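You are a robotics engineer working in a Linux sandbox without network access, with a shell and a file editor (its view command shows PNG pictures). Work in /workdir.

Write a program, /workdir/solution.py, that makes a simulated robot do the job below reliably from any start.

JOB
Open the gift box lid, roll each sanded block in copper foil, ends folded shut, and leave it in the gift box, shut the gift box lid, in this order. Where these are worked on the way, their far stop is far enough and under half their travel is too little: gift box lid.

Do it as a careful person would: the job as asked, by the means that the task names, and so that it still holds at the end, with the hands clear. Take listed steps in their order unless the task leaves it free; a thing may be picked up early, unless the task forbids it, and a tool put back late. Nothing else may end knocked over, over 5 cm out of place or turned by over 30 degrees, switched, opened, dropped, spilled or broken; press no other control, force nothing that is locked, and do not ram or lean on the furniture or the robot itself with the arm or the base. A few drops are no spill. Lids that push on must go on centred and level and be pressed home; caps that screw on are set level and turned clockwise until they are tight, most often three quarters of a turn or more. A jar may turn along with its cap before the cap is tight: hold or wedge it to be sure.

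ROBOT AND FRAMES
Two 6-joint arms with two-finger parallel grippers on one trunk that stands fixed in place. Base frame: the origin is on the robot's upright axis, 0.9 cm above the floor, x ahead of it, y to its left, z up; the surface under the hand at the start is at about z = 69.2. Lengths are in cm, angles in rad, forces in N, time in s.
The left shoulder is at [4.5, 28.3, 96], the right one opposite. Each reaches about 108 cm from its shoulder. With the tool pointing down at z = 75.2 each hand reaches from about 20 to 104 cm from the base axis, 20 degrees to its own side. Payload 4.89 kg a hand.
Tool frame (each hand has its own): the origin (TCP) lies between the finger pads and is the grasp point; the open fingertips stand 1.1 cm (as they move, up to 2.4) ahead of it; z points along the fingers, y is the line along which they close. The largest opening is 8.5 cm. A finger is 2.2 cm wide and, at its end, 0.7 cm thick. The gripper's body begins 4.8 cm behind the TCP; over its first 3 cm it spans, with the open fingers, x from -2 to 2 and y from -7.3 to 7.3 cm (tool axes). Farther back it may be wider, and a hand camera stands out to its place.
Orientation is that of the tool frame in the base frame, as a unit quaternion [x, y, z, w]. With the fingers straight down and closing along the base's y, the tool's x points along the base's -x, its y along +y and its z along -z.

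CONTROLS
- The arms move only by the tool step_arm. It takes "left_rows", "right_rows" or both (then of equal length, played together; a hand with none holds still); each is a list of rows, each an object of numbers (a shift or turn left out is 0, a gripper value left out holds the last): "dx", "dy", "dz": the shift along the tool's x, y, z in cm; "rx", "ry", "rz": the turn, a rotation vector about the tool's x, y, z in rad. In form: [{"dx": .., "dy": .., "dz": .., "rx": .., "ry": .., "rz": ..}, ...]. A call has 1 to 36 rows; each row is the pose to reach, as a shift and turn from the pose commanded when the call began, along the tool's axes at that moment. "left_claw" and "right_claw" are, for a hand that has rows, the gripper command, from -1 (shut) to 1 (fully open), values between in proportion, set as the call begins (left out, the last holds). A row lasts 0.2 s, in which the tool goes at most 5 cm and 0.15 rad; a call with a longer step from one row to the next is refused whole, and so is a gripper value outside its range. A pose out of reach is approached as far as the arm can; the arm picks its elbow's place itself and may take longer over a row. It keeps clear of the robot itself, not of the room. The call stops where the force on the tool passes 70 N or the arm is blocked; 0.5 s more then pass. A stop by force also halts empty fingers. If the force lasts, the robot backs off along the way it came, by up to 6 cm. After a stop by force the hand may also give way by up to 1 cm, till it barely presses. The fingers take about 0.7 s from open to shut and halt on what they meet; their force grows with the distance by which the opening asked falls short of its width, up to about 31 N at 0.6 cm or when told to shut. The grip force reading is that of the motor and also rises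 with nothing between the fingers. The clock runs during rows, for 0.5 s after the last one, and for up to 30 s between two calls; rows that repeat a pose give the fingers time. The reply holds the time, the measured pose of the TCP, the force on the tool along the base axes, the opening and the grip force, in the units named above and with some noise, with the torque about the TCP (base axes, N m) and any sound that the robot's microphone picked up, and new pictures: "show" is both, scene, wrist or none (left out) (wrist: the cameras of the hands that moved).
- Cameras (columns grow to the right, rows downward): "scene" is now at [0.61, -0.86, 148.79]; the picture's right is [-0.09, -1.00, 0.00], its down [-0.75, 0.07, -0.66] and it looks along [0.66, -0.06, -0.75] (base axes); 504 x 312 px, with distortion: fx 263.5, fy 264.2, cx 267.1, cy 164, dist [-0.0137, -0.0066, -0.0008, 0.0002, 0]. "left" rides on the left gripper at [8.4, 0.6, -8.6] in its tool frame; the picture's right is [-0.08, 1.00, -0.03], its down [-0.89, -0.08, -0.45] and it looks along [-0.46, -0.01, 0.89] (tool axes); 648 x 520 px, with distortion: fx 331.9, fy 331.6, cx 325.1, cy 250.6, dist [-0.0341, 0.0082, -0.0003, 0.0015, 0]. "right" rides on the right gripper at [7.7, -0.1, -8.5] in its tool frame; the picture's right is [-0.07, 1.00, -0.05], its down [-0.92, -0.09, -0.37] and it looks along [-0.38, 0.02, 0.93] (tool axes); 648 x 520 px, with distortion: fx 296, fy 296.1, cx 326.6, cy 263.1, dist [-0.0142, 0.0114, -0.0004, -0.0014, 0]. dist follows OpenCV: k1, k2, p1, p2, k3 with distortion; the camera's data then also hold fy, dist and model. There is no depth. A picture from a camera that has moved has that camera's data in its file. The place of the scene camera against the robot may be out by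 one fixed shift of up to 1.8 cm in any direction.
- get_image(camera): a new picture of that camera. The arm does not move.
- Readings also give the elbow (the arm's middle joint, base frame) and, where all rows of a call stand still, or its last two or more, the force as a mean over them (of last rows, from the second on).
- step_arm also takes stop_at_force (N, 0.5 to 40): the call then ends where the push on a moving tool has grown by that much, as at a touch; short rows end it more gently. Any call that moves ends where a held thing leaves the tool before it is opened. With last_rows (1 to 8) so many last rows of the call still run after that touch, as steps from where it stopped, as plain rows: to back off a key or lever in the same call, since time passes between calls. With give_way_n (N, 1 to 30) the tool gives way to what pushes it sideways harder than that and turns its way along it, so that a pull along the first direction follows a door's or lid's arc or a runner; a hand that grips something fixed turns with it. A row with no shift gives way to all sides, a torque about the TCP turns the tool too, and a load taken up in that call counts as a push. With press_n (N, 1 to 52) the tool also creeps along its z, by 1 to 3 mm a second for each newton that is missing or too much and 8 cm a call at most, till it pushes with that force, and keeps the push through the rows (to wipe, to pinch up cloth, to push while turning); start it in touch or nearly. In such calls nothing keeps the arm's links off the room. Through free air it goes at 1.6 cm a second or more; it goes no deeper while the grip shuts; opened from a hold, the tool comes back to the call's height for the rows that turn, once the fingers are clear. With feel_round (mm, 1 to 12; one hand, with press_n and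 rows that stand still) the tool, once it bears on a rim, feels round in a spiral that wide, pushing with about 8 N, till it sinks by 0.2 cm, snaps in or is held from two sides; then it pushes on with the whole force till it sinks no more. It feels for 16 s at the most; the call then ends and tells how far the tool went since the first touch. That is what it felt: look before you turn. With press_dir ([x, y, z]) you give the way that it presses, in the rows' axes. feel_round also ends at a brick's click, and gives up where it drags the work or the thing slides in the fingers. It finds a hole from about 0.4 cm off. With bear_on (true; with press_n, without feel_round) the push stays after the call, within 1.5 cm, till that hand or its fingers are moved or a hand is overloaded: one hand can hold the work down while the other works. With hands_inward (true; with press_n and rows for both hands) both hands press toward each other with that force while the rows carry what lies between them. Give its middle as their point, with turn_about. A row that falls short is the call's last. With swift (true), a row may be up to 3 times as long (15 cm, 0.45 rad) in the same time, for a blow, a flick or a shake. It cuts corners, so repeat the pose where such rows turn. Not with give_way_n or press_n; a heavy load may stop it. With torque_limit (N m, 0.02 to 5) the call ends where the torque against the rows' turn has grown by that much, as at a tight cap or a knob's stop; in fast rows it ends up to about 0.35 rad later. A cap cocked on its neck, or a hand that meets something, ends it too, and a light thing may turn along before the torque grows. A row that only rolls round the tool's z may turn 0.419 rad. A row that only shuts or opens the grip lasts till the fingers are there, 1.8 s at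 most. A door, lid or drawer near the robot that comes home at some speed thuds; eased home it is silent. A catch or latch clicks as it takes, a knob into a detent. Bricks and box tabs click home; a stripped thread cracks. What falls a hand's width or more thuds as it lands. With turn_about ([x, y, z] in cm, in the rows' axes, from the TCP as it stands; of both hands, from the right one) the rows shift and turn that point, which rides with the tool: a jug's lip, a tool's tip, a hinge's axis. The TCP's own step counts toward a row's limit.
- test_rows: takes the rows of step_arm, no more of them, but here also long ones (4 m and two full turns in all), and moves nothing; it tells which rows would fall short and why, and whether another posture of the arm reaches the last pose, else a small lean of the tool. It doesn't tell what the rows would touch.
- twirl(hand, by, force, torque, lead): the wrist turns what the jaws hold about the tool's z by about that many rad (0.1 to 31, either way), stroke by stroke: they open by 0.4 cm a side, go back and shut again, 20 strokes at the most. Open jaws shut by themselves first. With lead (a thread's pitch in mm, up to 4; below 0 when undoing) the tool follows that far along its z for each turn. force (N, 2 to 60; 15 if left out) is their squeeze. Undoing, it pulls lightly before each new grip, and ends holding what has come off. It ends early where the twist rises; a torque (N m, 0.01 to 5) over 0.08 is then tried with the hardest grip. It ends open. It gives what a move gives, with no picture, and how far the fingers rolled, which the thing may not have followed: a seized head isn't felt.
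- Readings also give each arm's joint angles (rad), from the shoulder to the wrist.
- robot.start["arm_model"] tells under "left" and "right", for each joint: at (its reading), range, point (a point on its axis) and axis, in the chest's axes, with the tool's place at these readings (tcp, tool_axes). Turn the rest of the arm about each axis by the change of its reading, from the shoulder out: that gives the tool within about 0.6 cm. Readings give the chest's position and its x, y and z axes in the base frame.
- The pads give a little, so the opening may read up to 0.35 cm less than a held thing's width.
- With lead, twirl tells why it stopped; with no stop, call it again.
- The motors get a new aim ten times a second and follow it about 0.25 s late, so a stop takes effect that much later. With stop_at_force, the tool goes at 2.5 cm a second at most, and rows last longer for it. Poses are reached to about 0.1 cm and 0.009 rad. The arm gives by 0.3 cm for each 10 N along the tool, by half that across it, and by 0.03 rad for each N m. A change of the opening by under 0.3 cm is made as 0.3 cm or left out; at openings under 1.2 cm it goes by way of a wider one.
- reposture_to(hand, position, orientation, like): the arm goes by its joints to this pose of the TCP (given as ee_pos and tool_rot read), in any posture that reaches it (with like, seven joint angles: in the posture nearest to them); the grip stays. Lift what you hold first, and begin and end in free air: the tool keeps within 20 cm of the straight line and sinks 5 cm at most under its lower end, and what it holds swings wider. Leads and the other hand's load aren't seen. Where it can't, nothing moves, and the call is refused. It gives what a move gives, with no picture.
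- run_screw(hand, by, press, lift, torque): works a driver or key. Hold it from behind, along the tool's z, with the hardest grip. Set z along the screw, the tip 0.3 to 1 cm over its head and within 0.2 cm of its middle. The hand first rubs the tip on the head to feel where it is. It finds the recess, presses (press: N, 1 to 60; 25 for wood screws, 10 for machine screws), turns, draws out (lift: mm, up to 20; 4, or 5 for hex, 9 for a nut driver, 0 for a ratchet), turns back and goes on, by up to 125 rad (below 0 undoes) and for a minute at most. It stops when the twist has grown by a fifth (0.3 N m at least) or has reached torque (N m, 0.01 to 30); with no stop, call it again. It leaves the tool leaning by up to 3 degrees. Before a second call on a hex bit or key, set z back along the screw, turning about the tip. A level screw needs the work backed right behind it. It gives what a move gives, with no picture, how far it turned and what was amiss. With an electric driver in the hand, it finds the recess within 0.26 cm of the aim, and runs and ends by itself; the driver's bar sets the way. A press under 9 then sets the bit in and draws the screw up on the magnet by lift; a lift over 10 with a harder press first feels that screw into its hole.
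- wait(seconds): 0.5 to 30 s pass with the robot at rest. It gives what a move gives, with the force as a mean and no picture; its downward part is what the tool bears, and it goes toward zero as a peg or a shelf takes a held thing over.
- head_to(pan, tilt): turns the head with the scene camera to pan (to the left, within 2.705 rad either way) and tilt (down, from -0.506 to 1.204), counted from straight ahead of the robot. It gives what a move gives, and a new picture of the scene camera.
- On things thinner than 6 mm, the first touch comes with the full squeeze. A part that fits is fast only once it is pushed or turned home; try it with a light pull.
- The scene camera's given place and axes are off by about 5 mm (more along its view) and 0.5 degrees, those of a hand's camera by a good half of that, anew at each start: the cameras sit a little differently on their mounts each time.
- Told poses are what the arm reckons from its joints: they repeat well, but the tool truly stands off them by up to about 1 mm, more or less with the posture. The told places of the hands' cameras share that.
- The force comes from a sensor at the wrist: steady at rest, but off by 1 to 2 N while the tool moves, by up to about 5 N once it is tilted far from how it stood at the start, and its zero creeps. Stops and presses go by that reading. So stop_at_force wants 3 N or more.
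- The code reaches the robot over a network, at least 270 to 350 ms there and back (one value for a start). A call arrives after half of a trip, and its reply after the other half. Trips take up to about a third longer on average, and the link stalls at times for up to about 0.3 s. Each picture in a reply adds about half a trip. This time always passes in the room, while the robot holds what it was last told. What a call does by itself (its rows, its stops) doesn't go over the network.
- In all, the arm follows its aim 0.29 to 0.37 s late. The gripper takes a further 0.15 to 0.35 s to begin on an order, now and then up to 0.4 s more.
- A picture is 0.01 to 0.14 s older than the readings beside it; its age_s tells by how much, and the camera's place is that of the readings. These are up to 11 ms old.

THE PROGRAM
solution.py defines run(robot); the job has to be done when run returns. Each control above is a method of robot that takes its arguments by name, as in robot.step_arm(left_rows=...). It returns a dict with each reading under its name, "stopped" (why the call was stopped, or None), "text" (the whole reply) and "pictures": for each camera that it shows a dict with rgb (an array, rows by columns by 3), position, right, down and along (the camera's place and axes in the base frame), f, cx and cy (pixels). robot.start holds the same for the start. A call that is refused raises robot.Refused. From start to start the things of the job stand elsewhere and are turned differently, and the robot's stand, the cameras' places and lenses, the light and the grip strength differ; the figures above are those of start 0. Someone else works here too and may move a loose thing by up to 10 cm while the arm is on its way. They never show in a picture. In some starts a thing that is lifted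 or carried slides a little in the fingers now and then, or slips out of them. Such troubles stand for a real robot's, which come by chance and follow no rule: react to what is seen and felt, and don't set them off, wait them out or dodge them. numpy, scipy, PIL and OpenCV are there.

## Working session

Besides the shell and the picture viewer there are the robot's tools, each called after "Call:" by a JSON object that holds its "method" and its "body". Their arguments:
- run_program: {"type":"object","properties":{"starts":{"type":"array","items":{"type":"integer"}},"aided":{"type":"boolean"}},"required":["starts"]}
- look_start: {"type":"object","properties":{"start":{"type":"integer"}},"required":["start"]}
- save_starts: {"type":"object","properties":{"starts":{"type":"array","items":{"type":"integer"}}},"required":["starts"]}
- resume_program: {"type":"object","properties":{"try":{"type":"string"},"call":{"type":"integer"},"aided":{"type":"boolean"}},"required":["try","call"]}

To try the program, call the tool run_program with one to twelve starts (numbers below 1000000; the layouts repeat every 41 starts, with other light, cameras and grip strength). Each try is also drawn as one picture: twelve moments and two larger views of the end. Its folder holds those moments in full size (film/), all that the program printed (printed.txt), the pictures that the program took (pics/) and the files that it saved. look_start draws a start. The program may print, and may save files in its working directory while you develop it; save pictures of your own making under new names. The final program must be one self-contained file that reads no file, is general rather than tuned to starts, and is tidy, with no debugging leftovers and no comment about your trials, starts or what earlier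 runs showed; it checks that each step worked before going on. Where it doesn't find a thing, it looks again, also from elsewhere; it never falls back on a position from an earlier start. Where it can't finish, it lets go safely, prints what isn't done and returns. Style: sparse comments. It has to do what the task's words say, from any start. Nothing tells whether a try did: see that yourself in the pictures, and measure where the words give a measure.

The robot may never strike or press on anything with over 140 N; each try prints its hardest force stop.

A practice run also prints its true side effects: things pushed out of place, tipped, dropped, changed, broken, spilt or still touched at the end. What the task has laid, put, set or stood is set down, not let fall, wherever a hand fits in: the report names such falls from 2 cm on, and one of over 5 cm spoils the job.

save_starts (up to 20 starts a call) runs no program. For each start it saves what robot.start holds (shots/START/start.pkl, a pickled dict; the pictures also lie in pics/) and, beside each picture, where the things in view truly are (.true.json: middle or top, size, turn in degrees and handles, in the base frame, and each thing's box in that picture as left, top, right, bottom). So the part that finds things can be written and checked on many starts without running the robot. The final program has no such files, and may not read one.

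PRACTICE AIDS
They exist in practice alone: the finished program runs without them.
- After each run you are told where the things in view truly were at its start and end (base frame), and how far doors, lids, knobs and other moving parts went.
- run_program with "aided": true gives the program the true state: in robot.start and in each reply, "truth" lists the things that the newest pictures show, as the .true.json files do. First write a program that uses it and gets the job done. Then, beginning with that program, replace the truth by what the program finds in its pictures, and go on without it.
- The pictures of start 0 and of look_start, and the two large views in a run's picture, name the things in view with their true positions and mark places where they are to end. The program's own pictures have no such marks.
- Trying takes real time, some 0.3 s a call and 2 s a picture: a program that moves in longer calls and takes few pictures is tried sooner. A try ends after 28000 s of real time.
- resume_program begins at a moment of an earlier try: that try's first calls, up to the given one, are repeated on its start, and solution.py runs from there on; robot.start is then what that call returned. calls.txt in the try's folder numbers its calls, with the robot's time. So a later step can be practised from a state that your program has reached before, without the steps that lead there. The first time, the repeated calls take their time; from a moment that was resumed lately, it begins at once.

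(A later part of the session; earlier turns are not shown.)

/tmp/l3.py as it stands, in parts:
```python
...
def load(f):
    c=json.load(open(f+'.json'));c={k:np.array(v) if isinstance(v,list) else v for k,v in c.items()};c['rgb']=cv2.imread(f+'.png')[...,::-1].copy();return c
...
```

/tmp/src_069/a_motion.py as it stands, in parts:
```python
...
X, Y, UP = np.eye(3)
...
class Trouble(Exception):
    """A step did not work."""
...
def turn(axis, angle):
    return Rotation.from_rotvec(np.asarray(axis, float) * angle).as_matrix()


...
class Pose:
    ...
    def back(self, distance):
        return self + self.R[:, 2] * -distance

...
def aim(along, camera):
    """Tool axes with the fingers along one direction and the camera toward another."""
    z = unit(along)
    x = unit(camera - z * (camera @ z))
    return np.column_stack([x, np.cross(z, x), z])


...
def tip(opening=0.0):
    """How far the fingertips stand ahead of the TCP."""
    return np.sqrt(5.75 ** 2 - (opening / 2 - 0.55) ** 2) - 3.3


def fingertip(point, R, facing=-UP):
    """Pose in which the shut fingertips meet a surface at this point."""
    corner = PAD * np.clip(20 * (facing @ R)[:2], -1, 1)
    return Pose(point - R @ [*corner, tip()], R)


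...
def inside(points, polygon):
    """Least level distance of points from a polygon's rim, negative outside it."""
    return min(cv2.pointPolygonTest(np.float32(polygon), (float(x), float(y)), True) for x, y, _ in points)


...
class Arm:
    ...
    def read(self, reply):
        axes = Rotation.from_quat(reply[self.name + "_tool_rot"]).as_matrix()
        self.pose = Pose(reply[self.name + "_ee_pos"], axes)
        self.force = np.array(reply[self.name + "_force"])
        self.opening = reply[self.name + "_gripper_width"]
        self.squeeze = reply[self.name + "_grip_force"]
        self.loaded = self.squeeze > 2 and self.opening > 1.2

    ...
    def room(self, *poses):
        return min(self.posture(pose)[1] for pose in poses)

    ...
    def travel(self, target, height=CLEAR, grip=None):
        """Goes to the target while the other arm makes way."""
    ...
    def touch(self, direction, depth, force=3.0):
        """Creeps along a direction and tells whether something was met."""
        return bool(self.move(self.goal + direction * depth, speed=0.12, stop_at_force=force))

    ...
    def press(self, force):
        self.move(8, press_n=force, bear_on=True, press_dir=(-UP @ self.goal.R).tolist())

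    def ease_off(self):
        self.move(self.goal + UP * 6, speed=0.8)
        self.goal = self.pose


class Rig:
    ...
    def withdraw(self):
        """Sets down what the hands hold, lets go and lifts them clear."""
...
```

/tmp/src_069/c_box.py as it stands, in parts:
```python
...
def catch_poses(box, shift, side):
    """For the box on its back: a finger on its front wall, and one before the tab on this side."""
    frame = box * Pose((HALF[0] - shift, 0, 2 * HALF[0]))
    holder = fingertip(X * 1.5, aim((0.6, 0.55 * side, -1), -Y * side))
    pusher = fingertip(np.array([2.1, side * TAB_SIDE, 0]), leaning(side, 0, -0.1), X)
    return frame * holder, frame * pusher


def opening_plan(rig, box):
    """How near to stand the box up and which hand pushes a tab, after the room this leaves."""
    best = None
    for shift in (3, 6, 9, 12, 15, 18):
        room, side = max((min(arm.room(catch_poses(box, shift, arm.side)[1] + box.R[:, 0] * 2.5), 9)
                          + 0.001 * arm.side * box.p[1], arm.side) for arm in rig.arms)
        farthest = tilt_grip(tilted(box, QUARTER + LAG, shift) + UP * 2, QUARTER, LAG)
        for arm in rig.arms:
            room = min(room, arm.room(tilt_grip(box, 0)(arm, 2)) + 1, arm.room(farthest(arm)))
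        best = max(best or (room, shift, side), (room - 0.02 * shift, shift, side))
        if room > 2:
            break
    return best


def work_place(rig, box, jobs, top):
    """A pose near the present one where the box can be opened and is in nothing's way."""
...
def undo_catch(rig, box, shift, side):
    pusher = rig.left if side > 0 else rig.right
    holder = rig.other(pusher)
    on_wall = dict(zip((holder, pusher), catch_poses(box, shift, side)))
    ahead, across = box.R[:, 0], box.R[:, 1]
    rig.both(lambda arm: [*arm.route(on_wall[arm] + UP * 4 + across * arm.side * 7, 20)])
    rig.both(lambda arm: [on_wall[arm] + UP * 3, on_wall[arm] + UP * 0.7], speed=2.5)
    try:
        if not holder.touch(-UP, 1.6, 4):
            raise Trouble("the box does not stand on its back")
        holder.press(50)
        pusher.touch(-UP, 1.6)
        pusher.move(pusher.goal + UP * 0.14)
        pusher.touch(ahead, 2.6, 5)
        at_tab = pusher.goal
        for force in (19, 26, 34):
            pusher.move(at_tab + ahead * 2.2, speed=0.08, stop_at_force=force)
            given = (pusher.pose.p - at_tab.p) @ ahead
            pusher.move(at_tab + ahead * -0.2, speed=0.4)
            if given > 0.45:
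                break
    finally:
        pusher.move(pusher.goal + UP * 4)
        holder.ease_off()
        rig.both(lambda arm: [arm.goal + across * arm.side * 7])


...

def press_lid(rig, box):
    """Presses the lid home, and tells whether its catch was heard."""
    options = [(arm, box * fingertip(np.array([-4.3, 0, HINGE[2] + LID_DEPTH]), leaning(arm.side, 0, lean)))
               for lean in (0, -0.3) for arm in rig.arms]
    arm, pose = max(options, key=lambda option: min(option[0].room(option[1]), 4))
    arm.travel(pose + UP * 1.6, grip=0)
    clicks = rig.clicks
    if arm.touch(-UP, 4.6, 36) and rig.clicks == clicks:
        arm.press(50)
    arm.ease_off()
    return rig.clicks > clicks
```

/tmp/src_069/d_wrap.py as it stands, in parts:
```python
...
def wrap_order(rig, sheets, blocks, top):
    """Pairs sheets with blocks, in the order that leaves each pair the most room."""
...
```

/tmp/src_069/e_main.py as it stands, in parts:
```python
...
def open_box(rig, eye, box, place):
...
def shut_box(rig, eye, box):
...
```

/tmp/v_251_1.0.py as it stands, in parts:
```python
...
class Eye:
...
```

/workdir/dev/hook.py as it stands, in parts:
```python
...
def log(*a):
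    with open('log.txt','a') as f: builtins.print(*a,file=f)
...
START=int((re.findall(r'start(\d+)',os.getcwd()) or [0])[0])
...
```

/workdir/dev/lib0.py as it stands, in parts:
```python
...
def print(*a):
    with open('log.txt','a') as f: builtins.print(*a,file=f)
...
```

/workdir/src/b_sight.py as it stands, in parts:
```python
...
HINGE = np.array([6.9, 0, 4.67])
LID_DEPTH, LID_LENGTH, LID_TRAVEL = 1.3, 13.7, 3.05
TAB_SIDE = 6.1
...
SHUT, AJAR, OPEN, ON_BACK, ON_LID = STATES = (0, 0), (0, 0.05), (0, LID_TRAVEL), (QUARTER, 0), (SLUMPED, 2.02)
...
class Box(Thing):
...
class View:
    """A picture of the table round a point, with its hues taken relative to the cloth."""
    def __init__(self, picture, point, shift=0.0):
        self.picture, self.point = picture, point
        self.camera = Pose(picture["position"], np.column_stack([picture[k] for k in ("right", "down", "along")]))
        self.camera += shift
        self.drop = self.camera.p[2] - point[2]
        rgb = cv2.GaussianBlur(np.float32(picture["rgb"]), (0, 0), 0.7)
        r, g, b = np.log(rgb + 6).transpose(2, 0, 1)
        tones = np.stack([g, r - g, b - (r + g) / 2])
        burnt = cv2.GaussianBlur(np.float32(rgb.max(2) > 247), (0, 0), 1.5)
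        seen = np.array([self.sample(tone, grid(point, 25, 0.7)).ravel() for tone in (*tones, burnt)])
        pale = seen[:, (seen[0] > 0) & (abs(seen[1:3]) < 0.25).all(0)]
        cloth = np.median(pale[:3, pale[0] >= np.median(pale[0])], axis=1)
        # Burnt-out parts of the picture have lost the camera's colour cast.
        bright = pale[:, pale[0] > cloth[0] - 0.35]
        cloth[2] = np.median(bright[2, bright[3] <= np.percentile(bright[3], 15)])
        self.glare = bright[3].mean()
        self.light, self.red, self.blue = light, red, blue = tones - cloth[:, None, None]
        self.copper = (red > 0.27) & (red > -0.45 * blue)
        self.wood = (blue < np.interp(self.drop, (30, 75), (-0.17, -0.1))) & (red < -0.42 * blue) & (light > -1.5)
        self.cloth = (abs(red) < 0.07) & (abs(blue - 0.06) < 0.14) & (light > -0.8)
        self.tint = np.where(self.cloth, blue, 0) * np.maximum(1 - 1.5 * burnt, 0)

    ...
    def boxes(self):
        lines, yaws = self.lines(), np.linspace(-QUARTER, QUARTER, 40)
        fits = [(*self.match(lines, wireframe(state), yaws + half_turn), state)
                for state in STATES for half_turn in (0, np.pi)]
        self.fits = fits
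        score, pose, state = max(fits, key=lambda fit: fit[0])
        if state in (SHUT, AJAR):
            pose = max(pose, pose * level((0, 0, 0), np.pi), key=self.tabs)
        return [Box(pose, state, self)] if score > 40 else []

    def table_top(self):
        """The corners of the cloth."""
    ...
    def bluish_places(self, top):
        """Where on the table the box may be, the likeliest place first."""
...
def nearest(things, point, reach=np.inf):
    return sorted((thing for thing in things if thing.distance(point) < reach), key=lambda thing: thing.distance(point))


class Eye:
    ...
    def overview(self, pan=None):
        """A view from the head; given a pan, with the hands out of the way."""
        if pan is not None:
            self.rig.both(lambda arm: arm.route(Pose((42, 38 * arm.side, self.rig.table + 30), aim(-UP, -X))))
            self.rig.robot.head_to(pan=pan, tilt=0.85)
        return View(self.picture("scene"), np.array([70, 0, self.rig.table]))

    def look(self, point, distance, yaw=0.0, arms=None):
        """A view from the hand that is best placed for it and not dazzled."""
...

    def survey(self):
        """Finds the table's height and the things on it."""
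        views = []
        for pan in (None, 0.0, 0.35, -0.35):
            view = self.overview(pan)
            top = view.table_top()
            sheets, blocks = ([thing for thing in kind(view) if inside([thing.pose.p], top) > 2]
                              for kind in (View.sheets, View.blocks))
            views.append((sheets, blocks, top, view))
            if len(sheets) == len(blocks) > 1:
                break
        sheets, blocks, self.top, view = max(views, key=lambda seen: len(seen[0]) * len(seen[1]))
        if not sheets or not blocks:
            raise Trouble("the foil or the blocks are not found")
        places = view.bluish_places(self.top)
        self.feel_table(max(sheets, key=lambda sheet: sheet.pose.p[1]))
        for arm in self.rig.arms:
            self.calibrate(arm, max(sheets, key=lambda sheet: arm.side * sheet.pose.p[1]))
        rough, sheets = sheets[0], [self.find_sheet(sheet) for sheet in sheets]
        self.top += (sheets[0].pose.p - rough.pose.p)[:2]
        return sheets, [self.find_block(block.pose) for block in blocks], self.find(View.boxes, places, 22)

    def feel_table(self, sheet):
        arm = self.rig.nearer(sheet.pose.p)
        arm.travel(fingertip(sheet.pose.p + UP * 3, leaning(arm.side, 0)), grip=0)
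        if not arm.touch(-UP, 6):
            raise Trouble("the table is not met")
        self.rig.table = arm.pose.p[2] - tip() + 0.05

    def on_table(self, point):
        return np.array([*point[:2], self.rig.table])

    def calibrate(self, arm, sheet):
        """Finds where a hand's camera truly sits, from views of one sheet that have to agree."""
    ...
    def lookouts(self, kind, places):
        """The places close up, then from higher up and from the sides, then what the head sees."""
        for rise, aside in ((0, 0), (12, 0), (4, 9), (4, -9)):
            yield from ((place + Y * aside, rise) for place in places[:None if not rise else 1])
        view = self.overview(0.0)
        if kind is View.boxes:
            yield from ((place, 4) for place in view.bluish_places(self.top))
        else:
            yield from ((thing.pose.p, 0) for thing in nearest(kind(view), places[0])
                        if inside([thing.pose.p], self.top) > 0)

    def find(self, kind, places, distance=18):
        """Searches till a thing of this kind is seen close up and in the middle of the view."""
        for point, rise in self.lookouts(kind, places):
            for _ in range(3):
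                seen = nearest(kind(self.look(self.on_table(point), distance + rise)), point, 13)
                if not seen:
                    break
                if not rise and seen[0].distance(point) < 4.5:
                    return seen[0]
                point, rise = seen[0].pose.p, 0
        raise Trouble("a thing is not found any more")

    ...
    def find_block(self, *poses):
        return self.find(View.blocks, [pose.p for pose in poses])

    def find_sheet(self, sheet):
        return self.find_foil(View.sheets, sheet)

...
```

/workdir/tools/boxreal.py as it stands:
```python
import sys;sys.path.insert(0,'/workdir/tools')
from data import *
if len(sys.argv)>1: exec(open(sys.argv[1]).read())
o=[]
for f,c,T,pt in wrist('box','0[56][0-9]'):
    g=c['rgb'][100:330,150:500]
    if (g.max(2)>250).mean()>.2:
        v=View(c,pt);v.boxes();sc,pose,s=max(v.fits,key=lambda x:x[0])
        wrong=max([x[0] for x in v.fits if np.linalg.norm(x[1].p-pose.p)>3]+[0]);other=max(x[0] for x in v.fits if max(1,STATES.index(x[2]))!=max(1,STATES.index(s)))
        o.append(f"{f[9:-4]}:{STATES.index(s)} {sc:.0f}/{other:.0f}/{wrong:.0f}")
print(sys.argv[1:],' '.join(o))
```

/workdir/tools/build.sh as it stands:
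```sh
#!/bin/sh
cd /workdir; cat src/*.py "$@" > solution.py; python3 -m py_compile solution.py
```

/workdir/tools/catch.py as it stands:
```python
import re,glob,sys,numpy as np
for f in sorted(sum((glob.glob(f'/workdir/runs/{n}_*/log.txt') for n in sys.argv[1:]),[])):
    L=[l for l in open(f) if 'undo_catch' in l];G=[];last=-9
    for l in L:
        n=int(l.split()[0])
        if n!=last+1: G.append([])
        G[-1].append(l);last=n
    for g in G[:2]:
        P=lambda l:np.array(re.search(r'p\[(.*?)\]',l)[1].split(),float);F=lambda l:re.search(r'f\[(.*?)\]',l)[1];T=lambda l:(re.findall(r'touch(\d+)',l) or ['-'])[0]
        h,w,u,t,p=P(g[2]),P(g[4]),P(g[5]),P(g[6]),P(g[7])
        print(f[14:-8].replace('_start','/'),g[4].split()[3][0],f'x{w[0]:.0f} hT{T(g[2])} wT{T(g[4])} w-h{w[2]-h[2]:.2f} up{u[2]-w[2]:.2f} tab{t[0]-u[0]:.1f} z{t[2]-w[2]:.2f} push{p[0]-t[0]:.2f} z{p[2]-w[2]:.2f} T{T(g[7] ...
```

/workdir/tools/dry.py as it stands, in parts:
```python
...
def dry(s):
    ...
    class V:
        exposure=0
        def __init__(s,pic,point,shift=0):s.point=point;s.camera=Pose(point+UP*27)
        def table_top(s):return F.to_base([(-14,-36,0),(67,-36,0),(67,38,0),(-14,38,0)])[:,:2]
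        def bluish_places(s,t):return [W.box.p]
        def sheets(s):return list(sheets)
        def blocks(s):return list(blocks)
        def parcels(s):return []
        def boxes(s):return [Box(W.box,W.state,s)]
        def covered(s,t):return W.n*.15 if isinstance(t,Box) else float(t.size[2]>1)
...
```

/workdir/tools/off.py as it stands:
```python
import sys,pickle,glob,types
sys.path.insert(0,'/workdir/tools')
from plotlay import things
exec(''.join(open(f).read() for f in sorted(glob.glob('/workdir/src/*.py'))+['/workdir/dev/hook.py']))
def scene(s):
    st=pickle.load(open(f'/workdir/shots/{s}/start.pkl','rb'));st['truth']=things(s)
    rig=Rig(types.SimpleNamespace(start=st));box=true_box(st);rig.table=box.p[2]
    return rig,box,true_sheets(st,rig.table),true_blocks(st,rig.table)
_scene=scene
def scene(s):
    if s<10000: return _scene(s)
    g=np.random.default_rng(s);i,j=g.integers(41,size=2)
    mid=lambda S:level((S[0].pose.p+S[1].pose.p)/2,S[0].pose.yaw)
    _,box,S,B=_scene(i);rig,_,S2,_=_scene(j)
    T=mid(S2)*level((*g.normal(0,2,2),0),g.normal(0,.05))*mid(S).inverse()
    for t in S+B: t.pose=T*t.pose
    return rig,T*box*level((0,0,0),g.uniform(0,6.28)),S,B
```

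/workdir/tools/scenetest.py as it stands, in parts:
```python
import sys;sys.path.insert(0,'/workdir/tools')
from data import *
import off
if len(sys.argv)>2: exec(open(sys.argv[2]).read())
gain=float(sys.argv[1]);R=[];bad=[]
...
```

View /tmp/m.png

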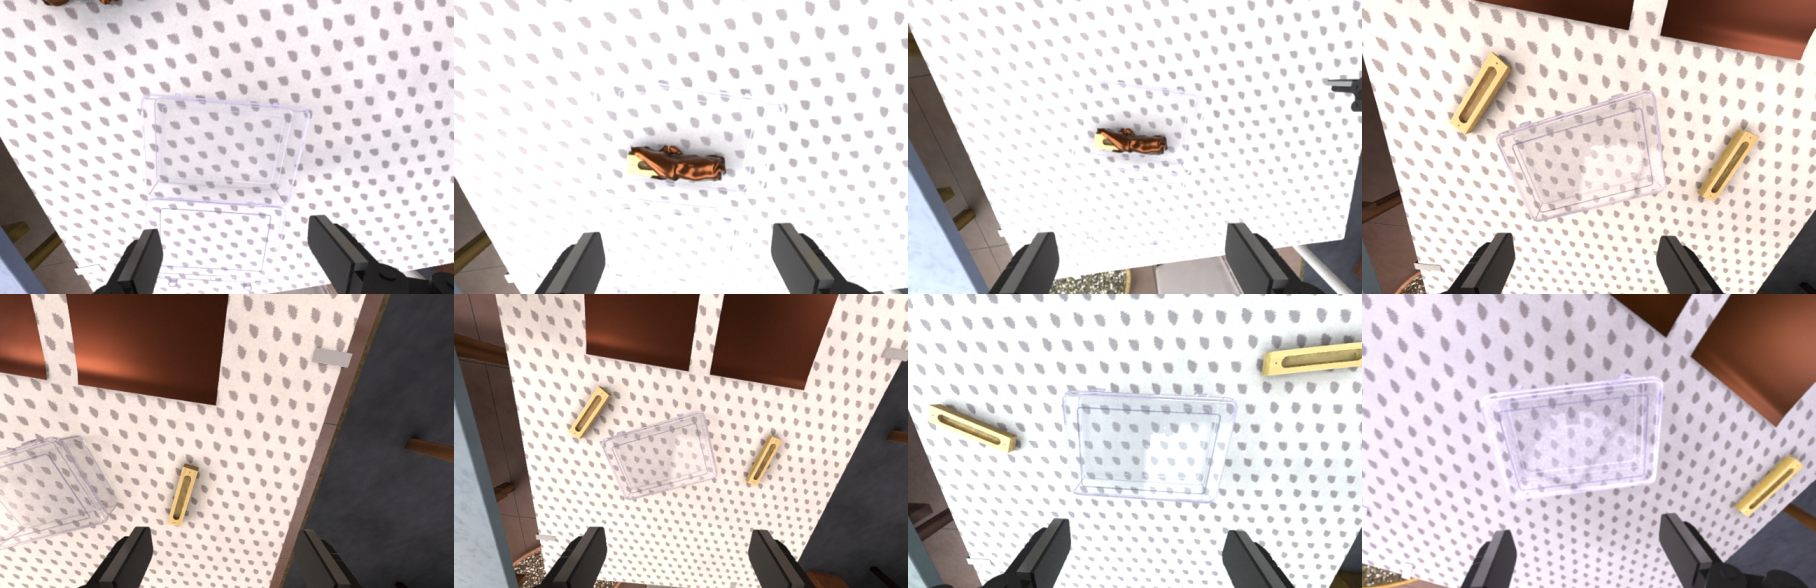

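```bash
cd /workdir && python3 - <<'E'
p='src/b_sight.py';s=open(p).read()
old=s[s.index('        cloth = np.median(pale[:3'):s.index('        self.copper = ')]
new='''        white = np.percentile(pale[0], 75)
        cloth = pale[:, pale[0] > white - 0.35]
        self.glare = cloth[3].mean()
        # Burnt-out parts of the picture lose the camera's colour cast.
        least, most = np.percentile(cloth[3], (15, 85))
        sound, bleached = (np.median(cloth[1:3, part], axis=1)[:, None, None]
                           for part in (cloth[3] <= least, cloth[3] >= most))
        self.light = light = g - white
        self.red, self.blue = red, blue = tones[1:] - sound * (1 - burnt) - bleached * burnt
'''
s=s.replace(old,new).replace("max(2) > 247","max(2) > 250").replace("np.maximum(1 - 1.5 * burnt, 0)","(1 - burnt)")
open(p,'w').write(s)
E
(python3 tools/boxreal.py;python3 tools/scenetest.py 0) & (python3 tools/scenetest.py 265; python3 tools/scenetest.py 280)|cut -c1-300; wait
```

```text
265.0 88 sheets,false,blocks,false,box first,box any,top [175   0 175   0  88  88  87] [(11, 0, 0, 0, 5016)]
280.0 88 sheets,false,blocks,false,box first,box any,top [174   0 171   0  86  88  86] [(4, 0, 0, 0, 7139), (11, 0, 0, 0, 5069), (31, 0, 0, 1, 6898), (523, 0, 0, 1, 6426)]
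[] 6/s03:1 50/41/34 1033/s12:0 65/42/22 1063/s25:2 105/71/34 15/s12:0 83/69/42 15/s13:4 49/40/40 15/s14:4 28/17/11 15/s15:3 27/20/20 15/s16:4 50/37/31 15/s17:0 77/54/54 15/s18:0 81/56/37 15/s20:0 98/72/27 15/s21:2 106/58/21 16/s30:2 100/66/32 16/s31:3 -0/-0/-0 16/s32:3 -0/-0/-0 2054/s12:0 80/56/42 2054/s24:2 100/66/33 2054/s25:2 68/41/12 2054/s26:2 117/65/33 2054/s28:2 115/72/45 2054/s41:0 86/71/40 2055/s38:1 81/76/37 2060/s11:0 93/60/37 2060/s12:0 90/60/23 2060/s24:2 104/49/26 2060/s36:2 119/53/16 2060/s37:2 109/56/27
0.0 88 sheets,false,blocks,false,box first,box any,top [176   0 176   0  88  88  87] [(11, 0, 0, 0, 5041)]
```

```bash
cd /workdir && grep -h -o "box[0-9]*[lr] .*st[34] sc[0-9]*.*" runs/*/log.txt | head -30; python3 - <<'E'
import json,glob
v=set()
for f in glob.glob('/workdir/shots/*/pics/000_scene.true.json'):
    T=json.load(open(f));T=T.get('things',T) if isinstance(T,dict) else T
    v|={(t['now']) for t in T if t['name']=='gift box lid'}
print(v)
E
(timeout 400 python3 tools/boxtest.py 60 0 & timeout 400 python3 tools/boxtest.py 40 235 ; wait)
```

```text
{-0.0}
199
235.0 ok/false/flipped [35.  0.  0.] score [30. 39. 66.] wrong [25. 43. 52.]
199
0.0 ok/false/flipped [60.  0.  0.] score [ 71.  80. 111.] wrong [33. 44. 49.]
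```

```bash
cd /workdir && grep -n "^Q" runs/069_start2055/log.txt; awk '/undo_catch/' runs/069_start2055/log.txt | cut -c1-170 | awk 'NR%12>=3 && NR%12<=10' | tail -26; python3 tools/catch.py 067 069 | cut -c1-130
```

```text
67:Q 0 [2.9] True['32'][] c0 w0.0 f4 [-0.0]
99:Q 1 [2.9] True['35'][] c0 w5.77 f8 [-0.0]
135:Q 2 [-0.0] True['32'][] c0 w0.0 f1 [-0.0]
45 [121] undo_catch R14 p[76.41 14.71 86.47] f[-0 -1 2] w0.0 g18 touch12
46 [124] undo_catch R8 p[76.38 14.68 86.25] f[-6 -4 50] w0.0 g18
47 [127] undo_catch L14 p[77.01 20.83 86.42] f[1 0 0] w0.0 g18 touch12
48 [129] undo_catch L1 p[77.14 20.88 86.45] f[0 0 1] w0.0 g18
49 [131] undo_catch L22 p[77.29 20.91 86.46] f[-0 1 0] w0.0 g18 touch5
50 [136] undo_catch L28 p[77.98 20.89 86.56] f[-11 1 2] w0.0 g18 touch21
51 [138] undo_catch L3 p[77.47 20.92 86.46] f[1 -1 3] w0.0 g18
52 [139] undo_catch L1 p[77.33 20.95 90.25] f[0 0 -0] w0.0 g18
76 [218] undo_catch R14 p[76.33 14.8 86.46] f[-0 -1 2] w0.0 g20 touch13
77 [220] undo_catch R8 p[76.29 14.75 86.25] f[-6 -4 51] w0.0 g20
78 [224] undo_catch L14 p[77.04 20.84 86.41] f[1 0 0] w0.0 g18 touch12
79 [226] undo_catch L1 p[77.13 20.96 86.44] f[-0 0 1] w0.0 g17
80 [228] undo_catch L22 p[77.23 20.94 86.45] f[-2 1 -0] w0.0 g18 touch4
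81 [233] undo_catch L28 p[77.97 20.91 86.55] f[-13 3 3] w0.0 g18 touch20
82 [234] undo_catch L3 p[77.39 20.99 86.43] f[2 -0 3] w0.0 g15
83 [236] undo_catch L1 p[77.26 21 90.29] f[-0 -0 -0] w0.0 g18
111 [322] undo_catch R14 p[76.32 14.67 86.48] f[-0 -1 3] w0.0 g20 touch13
112 [325] undo_catch R8 p[76.3 14.65 86.26] f[-6 -4 49] w0.0 g20
113 [328] undo_catch L14 p[76.98 20.78 86.41] f[0 0 0] w0.0 g21 touch12
114 [330] undo_catch L1 p[77.07 20.77 86.46] f[1 -0 0] w0.0 g20
115 [332] undo_catch L22 p[77.19 20.79 86.45] f[-1 -0 -0] w0.0 g19 touch4
116 [338] undo_catch L28 p[77.97 20.78 86.55] f[-11 1 2] w0.0 g20 touch22
117 [339] undo_catch L3 p[77.43 20.81 86.5 ] f[1 -1 3] w0.0 g20
118 [341] undo_catch L1 p[77.23 20.87 90.26] f[0 -0 -0] w0.0 g20
067/2051 L x78 hT13 wT12 w-h-0.08 up0.00 tab0.2 z0.05 push0.72 z0.14 T22 [-11 1 3]  12
067/2052 L x69 hT13 wT11 w-h-0.09 up0.04 tab0.3 z0.09 push0.66 z0.16 T20 [-12 -0 3]  12
067/2053 R x77 hT13 wT11 w-h-0.09 up0.01 tab0.3 z0.07 push0.69 z0.16 T21 [-12 -2 3]  12
067/2054 L x77 hT13 wT12 w-h-0.08 up0.03 tab0.3 z0.09 push0.77 z0.20 T22 [-11 1 3]  12
067/2055 L x77 hT13 wT12 w-h-0.03 up0.04 tab0.1 z0.05 push0.79 z0.13 T22 [-11 1 2]  12
067/2057 R x76 hT13 wT12 w-h-0.17 up0.04 tab0.3 z0.07 push0.69 z0.17 T22 [-12 -3 3]  12
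067/2059 L x75 hT13 wT11 w-h-0.01 up0.03 tab0.2 z0.05 push0.63 z0.14 T20 [-10 1 2]  12
067/2060 L x76 hT13 wT12 w-h0.02 up0.00 tab0.2 z0.04 push0.71 z0.14 T22 [-12 0 2]  12
067/2062 L x75 hT13 wT11 w-h-0.04 up0.00 tab0.3 z0.09 push0.66 z0.18 T20 [-13 2 5]  12
067/2064 R x67 hT13 wT11 w-h-0.02 up0.04 tab0.3 z0.08 push0.69 z0.16 T20 [-11 1 3]  12
067/2068 R x78 hT13 wT11 w-h-0.07 up0.01 tab0.3 z0.06 push0.58 z0.15 T20 [-12 -2 3]  12
067/2069 L x75 hT12 wT11 w-h-0.12 up-0.01 tab0.3 z0.07 push0.60 z0.12 T19 [-11 1 4]  12
069/2055 L x77 hT12 wT12 w-h-0.05 up0.03 tab0.2 z0.04 push0.69 z0.14 T21 [-11 1 2]  12
069/2055 L x77 hT13 wT12 w-h-0.05 up0.03 tab0.1 z0.04 push0.74 z0.14 T20 [-13 3 3]  12
069/2062 L x74 hT13 wT13 w-h-0.04 up0.01 tab0.3 z0.07 push0.63 z0.14 T20 [-12 2 4]  12
069/2062 L x74 hT14 wT13 w-h-0.02 up0.01 tab0.3 z0.06 push0.65 z0.13 T21 [-12 2 3]  12
069/21 L x77 hT12 wT7 w-h0.51 up0.03 tab1.0 z0.08 push2.19 z0.01 T- [0 0 0]  12
069/21 L x76 hT12 wT7 w-h0.50 up0.04 tab0.7 z0.09 push2.13 z0.04 T- [-1 0 0]  12
069/22 L x76 hT12 wT11 w-h-0.09 up0.00 tab0.2 z0.04 push0.69 z0.15 T21 [-13 1 3]  12
069/22 L x76 hT12 wT11 w-h-0.07 up-0.01 tab0.2 z0.03 push0.69 z0.13 T21 [-13 0 3]  12
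069/33 R x73 hT13 wT11 w-h-0.09 up0.01 tab0.2 z0.04 push0.62 z0.11 T19 [-12 -2 3]  12
069/33 R x76 hT13 wT12 w-h-0.14 up0.04 tab0.3 z0.09 push0.76 z0.19 T21 [-12 -2 2]  12
069/38 R x78 hT13 wT12 w-h-0.06 up0.05 tab0.2 z0.09 push0.68 z0.16 T19 [-12 -1 3]  12
069/38 R x78 hT13 wT11 w-h-0.03 up0.01 tab0.2 z0.06 push0.62 z0.14 T19 [-10 -1 3]  12
069/4 L x77 hT13 wT11 w-h-0.12 up0.03 tab0.4 z0.08 push0.58 z0.18 T20 [-11 1 3]  12
069/4 L x77 hT12 wT11 w-h-0.14 up0.02 tab0.3 z0.08 push0.77 z0.18 T23 [-12 1 4]  12
```

```bash
cd /workdir && python3 - <<'E'
p='src/b_sight.py';s=open(p).read()
s=s.replace("return [Box(pose, state, self)] if score > 40 else []","return [Box(pose, state, self)] if score > (55 if state in (ON_BACK, ON_LID) else 40) else []")
old=s[s.index('    def survey(self):'):s.index('    def feel_table')]
new='''    def on_top(self, things):
        return [thing for thing in things if inside([thing.pose.p], self.top) > 1]

    def spread(self):
        """Points from which the hands see the whole table."""
        a, b, _, d = self.top
        return [self.on_table(a + (b - a) * s + (d - a) * t) for s in (0.5, 0.22, 0.78) for t in (0.5, 0.22, 0.78)]

    def survey(self):
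        """Finds the table's height and the things on it."""
        views = []
        for pan in (None, 0.0, 0.35, -0.35):
            view = self.overview(pan)
            self.top = view.table_top()
            sheets, blocks = self.on_top(view.sheets()), self.on_top(view.blocks())
            views.append((sheets, blocks, self.top, view))
            if len(sheets) == len(blocks) > 1:
                break
        sheets, blocks, self.top, view = max(views, key=lambda seen: (len(seen[0]), len(seen[1])))
        if not sheets:
            raise Trouble("the foil is not found")
        places = view.bluish_places(self.top)
        self.feel_table(max(sheets, key=lambda sheet: sheet.pose.p[1]))
        for arm in self.rig.arms:
            self.calibrate(arm, max(sheets, key=lambda sheet: arm.side * sheet.pose.p[1]))
        rough, sheets = sheets[0], [self.find_sheet(sheet) for sheet in sheets]
        self.top += (sheets[0].pose.p - rough.pose.p)[:2]
        self.complete(sheets, blocks)
        return sheets, [self.find_block(block.pose) for block in blocks], self.find(View.boxes, places, 22)

    def complete(self, sheets, blocks):
        """Adds what the head has missed."""
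        for point in self.spread():
            if len(sheets) == len(blocks) > 1:
                return
            view = self.look(point, 28)
            for known, seen in ((sheets, view.sheets()), (blocks, view.blocks())):
                known += [thing for thing in self.on_top(seen) if not nearest(known, thing.pose.p, 5)]
        if not blocks:
            raise Trouble("the blocks are not found")

'''
s=s.replace(old,new)
old=s[s.index('        """The places close up, then'):s.index('    def find(self')]
new='''        """The places close up, then from higher up and from the sides, then what the head sees, then all over."""
        for rise, aside in ((0, 0), (12, 0), (4, 9), (4, -9)):
            yield from ((place + Y * aside, rise) for place in places[:None if not rise else 1])
        view = self.overview(0.0)
        if kind is View.boxes:
            yield from ((place, 4) for place in (*view.bluish_places(self.top), *self.spread()))
        else:
            yield from ((thing.pose.p, 0) for thing in nearest(self.on_top(kind(view)), places[0]))

'''
s=s.replace(old,new)
open(p,'w').write(s)
p='src/c_box.py';s=open(p).read()
s=s.replace("np.array([2.1, side * TAB_SIDE, 0])","np.array([1.4, side * TAB_SIDE, 0])").replace("+ box.R[:, 0] * 2.5), 9)","+ box.R[:, 0] * 3.2), 9)").replace("pusher.touch(ahead, 2.6, 5)","pusher.touch(ahead, 2.8, 5)")
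old=s[s.index('def press_lid'):]
new='''def press_lid(rig, box):
    """Presses the lid home with two fingertips, and tells whether its catch was heard."""
    poses = [box * fingertip(np.array([-5.3, 0, HINGE[2] + LID_DEPTH]), turn(Y, lean) @ aim(-UP, -X)).back(tip(6) - tip())
             for lean in (0, -0.3)]
    pose, arm = max(itertools.product(poses, rig.arms), key=lambda option: min(option[1].room(option[0]), 4))
    arm.travel(pose + UP * 1.4, grip=6)
    clicks = rig.clicks
    if arm.touch(-UP, 4.3, 36) and rig.clicks == clicks:
        arm.press(50)
    arm.ease_off()
    return rig.clicks > clicks


'''
s=s.replace(old,new)
open(p,'w').write(s)
E
grep -h "^Q" runs/069_*/log.txt; python3 - <<'E'
import json
T=json.load(open('/workdir/shots/0/pics/000_scene.true.json'));T=T.get('things',T) if isinstance(T,dict) else T
for t in T:
    if any(k in t['name'] for k in('foil','block','box')): print(t)
E
```

```text
Q 0 [2.9] True['32'][] c0 w0.0 f4 [-0.0]
Q 1 [2.9] True['35'][] c0 w5.77 f8 [-0.0]
Q 2 [-0.0] True['32'][] c0 w0.0 f1 [-0.0]
Q 1 [2.9] True['34'][] c0 w5.33 f13 [-0.0]
Q 2 [2.9] True['31'][] c0 w0.0 f2 [-0.0]
Q 0 [2.9] True['32'][] c0 w0.0 f3 [-0.0]
Q 0 [-0.0] True['34'][] c0 w0.0 f5 [-0.0]
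Q 1 [-0.0] True['36'][] c0 w5.72 f12 [-0.0]
Q 2 [-0.0] True['33'][] c0 w0.0 f4 [-0.0]
Q 1 [2.9] True['35'][] c0 w5.95 f8 [-0.0]
Q 2 [2.9] True['31'][] c0 w0.0 f6 [-0.0]
Q 0 [2.9] True['33'][] c0 w0.0 f5 [-0.0]
Q 0 [2.9] LIMIT['22']['70'] c0 w0.0 f2 [-0.0]
Q 1 [2.9] True['32']['70'] c0 w5.76 f8 [-0.0]
Q 2 [2.9] True['34']['70'] c0 w0.0 f5 [-0.0]
Q 2 [2.9] True['34'][] c0 w0.0 f6 [-0.0]
Q 0 [2.9] True['34'][] c0 w0.0 f4 [-0.0]
Q 1 [2.9] True['36'][] c0 w6.0 f7 [-0.0]
Q 1 [2.9] True['34'][] c0 w5.68 f9 [-0.0]
Q 2 [2.9] True['33'][] c0 w0.0 f6 [-0.0]
Q 0 [2.9] True['34'][] c0 w0.0 f4 [-0.0]
{'name': 'gift box lid', 'centre': [76.0, 5.0, 74.6], 'handles': [[69.7, 7.8, 74.3]], 'moves': 'turns', 'axis': [0.41, 0.91, 0.0], 'pivot': [82.3, 2.1, 73.9], 'now': -0.0, 'shut_open': [0.0, 175.0], 'box': [205, 130, 265, 167]}
{'name': 'gift box', 'top': [76.0, 4.9, 69.5], 'size': [18.9, 12.2], 'yaw': -114.0}
{'name': 'copper foil sheet', 'centre': [56.7, 9.2, 69.3], 'corners': [[63.8, -1.3, 69.5], [66.4, 17.5, 69.5], [49.6, 19.8, 69.5], [47.0, 1.0, 69.5]], 'top_z': 69.5, 'own_corners': [[49.6, 19.8, 69.5], [47.0, 1.0, 69.5], [63.8, -1.3, 69.5], [66.4, 17.5, 69.5]], 'lies_open': 1.0, 'box': [194, 175, 254, 216]}
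{'name': 'copper foil sheet', 'centre': [53.7, -13.6, 69.3], 'corners': [[60.8, -24.1, 69.5], [63.4, -5.3, 69.5], [46.6, -3.0, 69.5], [44.0, -21.8, 69.5]], 'top_z': 69.5, 'own_corners': [[46.6, -3.0, 69.5], [44.0, -21.8, 69.5], [60.8, -24.1, 69.5], [63.4, -5.3, 69.5]], 'lies_open': 1.0, 'box': [262, 177, 318, 219]}
{'name': 'sanded block', 'centre': [73.4, 21.9, 70.2], 'size': [11.2, 2.4, 1.8], 'yaw': -164.0, 'tilt': 0, 'foot_top_z': [69.2, 71.1], 'box': [189, 150, 200, 174]}
{'name': 'sanded block', 'centre': [78.4, -16.5, 70.2], 'size': [11.2, 2.4, 1.8], 'yaw': -68.0, 'tilt': 0, 'foot_top_z': [69.2, 71.1], 'box': [275, 139, 301, 154]}
{'name': 'gift box', 'centre': [75.9, 5.0, 71.6], 'size': [20.1, 13.8, 4.7], 'yaw': -114.0, 'tilt': 0, 'foot_top_z': [69.2, 73.9], 'box': [206, 131, 264, 172]}
```

```bash
cd /workdir && grep -h -c "click" runs/06[79]_*/log.txt | tr '\n' ' '; grep -h "click" runs/06[79]_*/log.txt | cut -c1-260 | head; grep -h "press_lid" runs/067_*/log.txt | grep -v "L1[0-9] \|R1[0-9] " | cut -c1-200 | head -24; cat runs/069_start33/log.txt | grep " mv\| run \|press" | cut -c1-250 | head -20
```

```text
1 1 1 1 1 1 1 1 1 0 1 1 0 0 0 0 0 0 0 0 258 [724] press_lid L36 p[74.65 1.28 78.39] f[-0 -1 3] w0.0 g16 heard: click touch36
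249 [672] press_lid L36 p[66.81 20.95 78.52] f[-1 -0 4] w0.0 g34 heard: click touch32
271 [726] press_lid R36 p[82.9 -9.95 77.71] f[-0 -0 5] w0.0 g13 heard: click touch36
256 [682] press_lid L36 p[83.51 3.85 78.14] f[0 -0 1] w0.0 g21 heard: click stops so far: 1, the hardest at 70 N stopped in row 26 (left hand): the force on the tool passed its limit at 70 N (the readings are from after the stop); the commanded pose is now the
267 [781] press_lid L36 p[83.03 14.54 78.73] f[-0 -0 1] w0.0 g15 heard: click stops so far: 1, the hardest at 70 N stopped in row 22 (left hand): the force on the tool passed its limit at 70 N (the readings are from after the stop); the commanded pose is now t
266 [721] press_lid L36 p[82.13 -1.57 78.23] f[-0 -1 5] w0.0 g33 heard: click touch36
262 [703] press_lid L36 p[71.33 20.2 78.53] f[1 0 3] w0.0 g14 heard: click touch34
271 [748] press_lid L36 p[70.32 13.92 77.69] f[-1 0 5] w0.0 g20 heard: click touch34
256 [688] press_lid L36 p[70.76 10.15 78.35] f[-1 0 2] w0.0 g31 heard: click stops so far: 1, the hardest at 70 N stopped in row 23 (left hand): the force on the tool passed its limit at 70 N (the readings are from after the stop); the commanded pose is now th
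252 [678] press_lid L36 p[80.93 -0.22 79.17] f[-1 -0 4] w0.0 g15 heard: click touch36
258 [724] press_lid L36 p[74.65 1.28 78.39] f[-0 -1 3] w0.0 g16 heard: click touch36
259 [727] press_lid L8 p[74.61 1.29 84.26] f[0 -1 -1] w0.0 g21
249 [672] press_lid L36 p[66.81 20.95 78.52] f[-1 -0 4] w0.0 g34 heard: click touch32
250 [675] press_lid L8 p[66.76 20.95 84.39] f[0 0 -1] w0.0 g33
271 [726] press_lid R36 p[82.9 -9.95 77.71] f[-0 -0 5] w0.0 g13 heard: click touch36
272 [728] press_lid R8 p[82.79 -9.96 83.64] f[0 -0 -0] w0.0 g17
256 [682] press_lid L36 p[83.51 3.85 78.14] f[0 -0 1] w0.0 g21 heard: click stops so far: 1, the hardest at 70 N stopped in row 26 (left hand): the force on the tool passed its limit at 70 N (the read
267 [781] press_lid L36 p[83.03 14.54 78.73] f[-0 -0 1] w0.0 g15 heard: click stops so far: 1, the hardest at 70 N stopped in row 22 (left hand): the force on the tool passed its limit at 70 N (the re
266 [721] press_lid L36 p[82.13 -1.57 78.23] f[-0 -1 5] w0.0 g33 heard: click touch36
267 [724] press_lid L8 p[82.03 -1.5 84.01] f[0 -1 0] w0.0 g35
262 [703] press_lid L36 p[71.33 20.2 78.53] f[1 0 3] w0.0 g14 heard: click touch34
263 [706] press_lid L8 p[71.25 20.2 84.42] f[-0 -0 -1] w0.0 g20
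271 [748] press_lid L36 p[70.32 13.92 77.69] f[-1 0 5] w0.0 g20 heard: click touch34
272 [750] press_lid L8 p[70.24 13.92 83.58] f[-1 0 -0] w0.0 g24
256 [688] press_lid L36 p[70.76 10.15 78.35] f[-1 0 2] w0.0 g31 heard: click stops so far: 1, the hardest at 70 N stopped in row 23 (left hand): the force on the tool passed its limit at 70 N (the rea
252 [678] press_lid L36 p[80.93 -0.22 79.17] f[-1 -0 4] w0.0 g15 heard: click touch36
253 [680] press_lid L8 p[80.98 -0.21 85.05] f[-0 -0 0] w0.0 g20
260 [721] press_lid L36 p[81.51 4.56 78.05] f[0 -0 3] w0.0 g12 heard: click touch36
261 [724] press_lid L8 p[81.41 4.64 83.94] f[-0 -1 1] w0.0 g12
67 [175] run R14 p[72.85 -17.05 80.21] f[-0 -0 0] w0.0 g31
69 [181] run R36 p[72.86 -17.06 78.28] f[0 -0 2] w0.0 g29 stops so far: 1, the hardest at 70 N stopped in row 22 (right hand): the force on the tool passed its limit at 70 N (the readings are from after the stop); the commanded pose is now the m
70 [184] run R8 p[72.87 -17.06 84.26] f[-1 0 0] w0.0 g31 stops so far: 1, the hardest at 70 N
98 [260] run R6 p[71.75 -17.11 79.69] f[0 -0 0] w6.05 g0 stops so far: 1, the hardest at 70 N
100 [268] run R36 p[71.84 -17.06 77.79] f[-2 -1 8] w5.76 g2 stops so far: 1, the hardest at 70 N touch32
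101 [271] run R8 p[71.8 -17.14 83.47] f[-0 -0 -0] w6.05 g0 stops so far: 1, the hardest at 70 N
129 [349] run L21 p[71.67 -16.67 80.38] f[1 -1 -0] w0.0 g32 R21 p[60.09 -40.78 87.53] f[-0 0 -0] w8.48 g0 stops so far: 1, the hardest at 70 N
131 [357] run L36 p[71.76 -16.62 78.49] f[1 -1 5] w0.0 g29 stops so far: 1, the hardest at 70 N touch34
132 [360] run L8 p[71.73 -16.62 84.29] f[1 -0 -2] w0.0 g31 stops so far: 1, the hardest at 70 N
```

```bash
cd /workdir
timeout 560 python3 tools/dry.py 14 20 21 22 23 25 26 27 28 30 31 32 2>&1 | tail -20 | cut -c1-220; tools/build.sh dev/hook.py dev/spy.py
```

```text
Traceback (most recent call last):
  File "/workdir/tools/dry.py", line 55, in <module>
    A=[dry(int(s)) for s in sys.argv[1:] or range(41)]
       ~~~^^^^^^^^
  File "/workdir/tools/dry.py", line 50, in dry
    run(types.SimpleNamespace(start=rig0.robot.start))
    ~~~^^^^^^^^^^^^^^^^^^^^^^^^^^^^^^^^^^^^^^^^^^^^^^^
  File "<string>", line 1330, in run
  File "<string>", line 562, in survey
  File "<string>", line 594, in calibrate
  File "<string>", line 535, in look
AttributeError: 'V' object has no attribute 'glare'
```

```bash
cd /workdir && sed -i 's/exposure/glare/' tools/dry.py && grep -n "glare" tools/dry.py; timeout 560 python3 tools/dry.py 2>&1 | tail -44 | cut -c1-200
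```

```text
27:        glare=0
2 [54. 13.] 0.2 657 slide10 {'box_hand_over': -0.9}
24 [40.  4.] -0.17 705 carry[60. -2.]-0.5>[68. -2.]-0.2 slide10 slide12 {'box_hand_over': -0.3}
35 [34.  3.] 0.16 701 carry[54.  4.]-0.0>[66.  8.]0.0 slide12 slide14 {'box_hand_over': -0.6}
38 [65. -5.] -0.01 694 carry[88. -2.]-2.9>[88. -2.]0.0 {'lower_lid': -0.2}
40 [56. 17.] 0.18 657 slide14 {'box_hand_over': -0.8}
{'pic': 23, 'feel_table': 9, 'look': 127, 'carry_box': 25, 'open_lid': 17, 'undo_catch': 32, 'lay_down': 19, 'pick_up': 43, 'set_down': 40, 'raise_flap': 52, 'take': 15, 'smooth_flap': 22, 'hand_over'
```

```bash
cd /workdir && cat > dev/t_box2.py <<'E'
_ld=lay_down;N=[0]
def lay_down(*a):
    N[0]+=1
    if N[0]==1 and START in(4,33,2060,8): raise Trouble('skip')
    _ld(*a)
def _run(robot):
    rig=Rig(robot);eye=Eye(rig)
    sheets,blocks,box=eye.survey()
    box=open_box(rig,eye,box,work_place(rig,box.pose,wrap_order(rig,sheets,blocks,eye.top),eye.top))
    shut_box(rig,eye,box);log('SEE done clicks',rig.clicks);rig.withdraw()
E
tools/build.sh dev/hook.py dev/spy.py dev/t_box2.py
```

```text
(no output)
```

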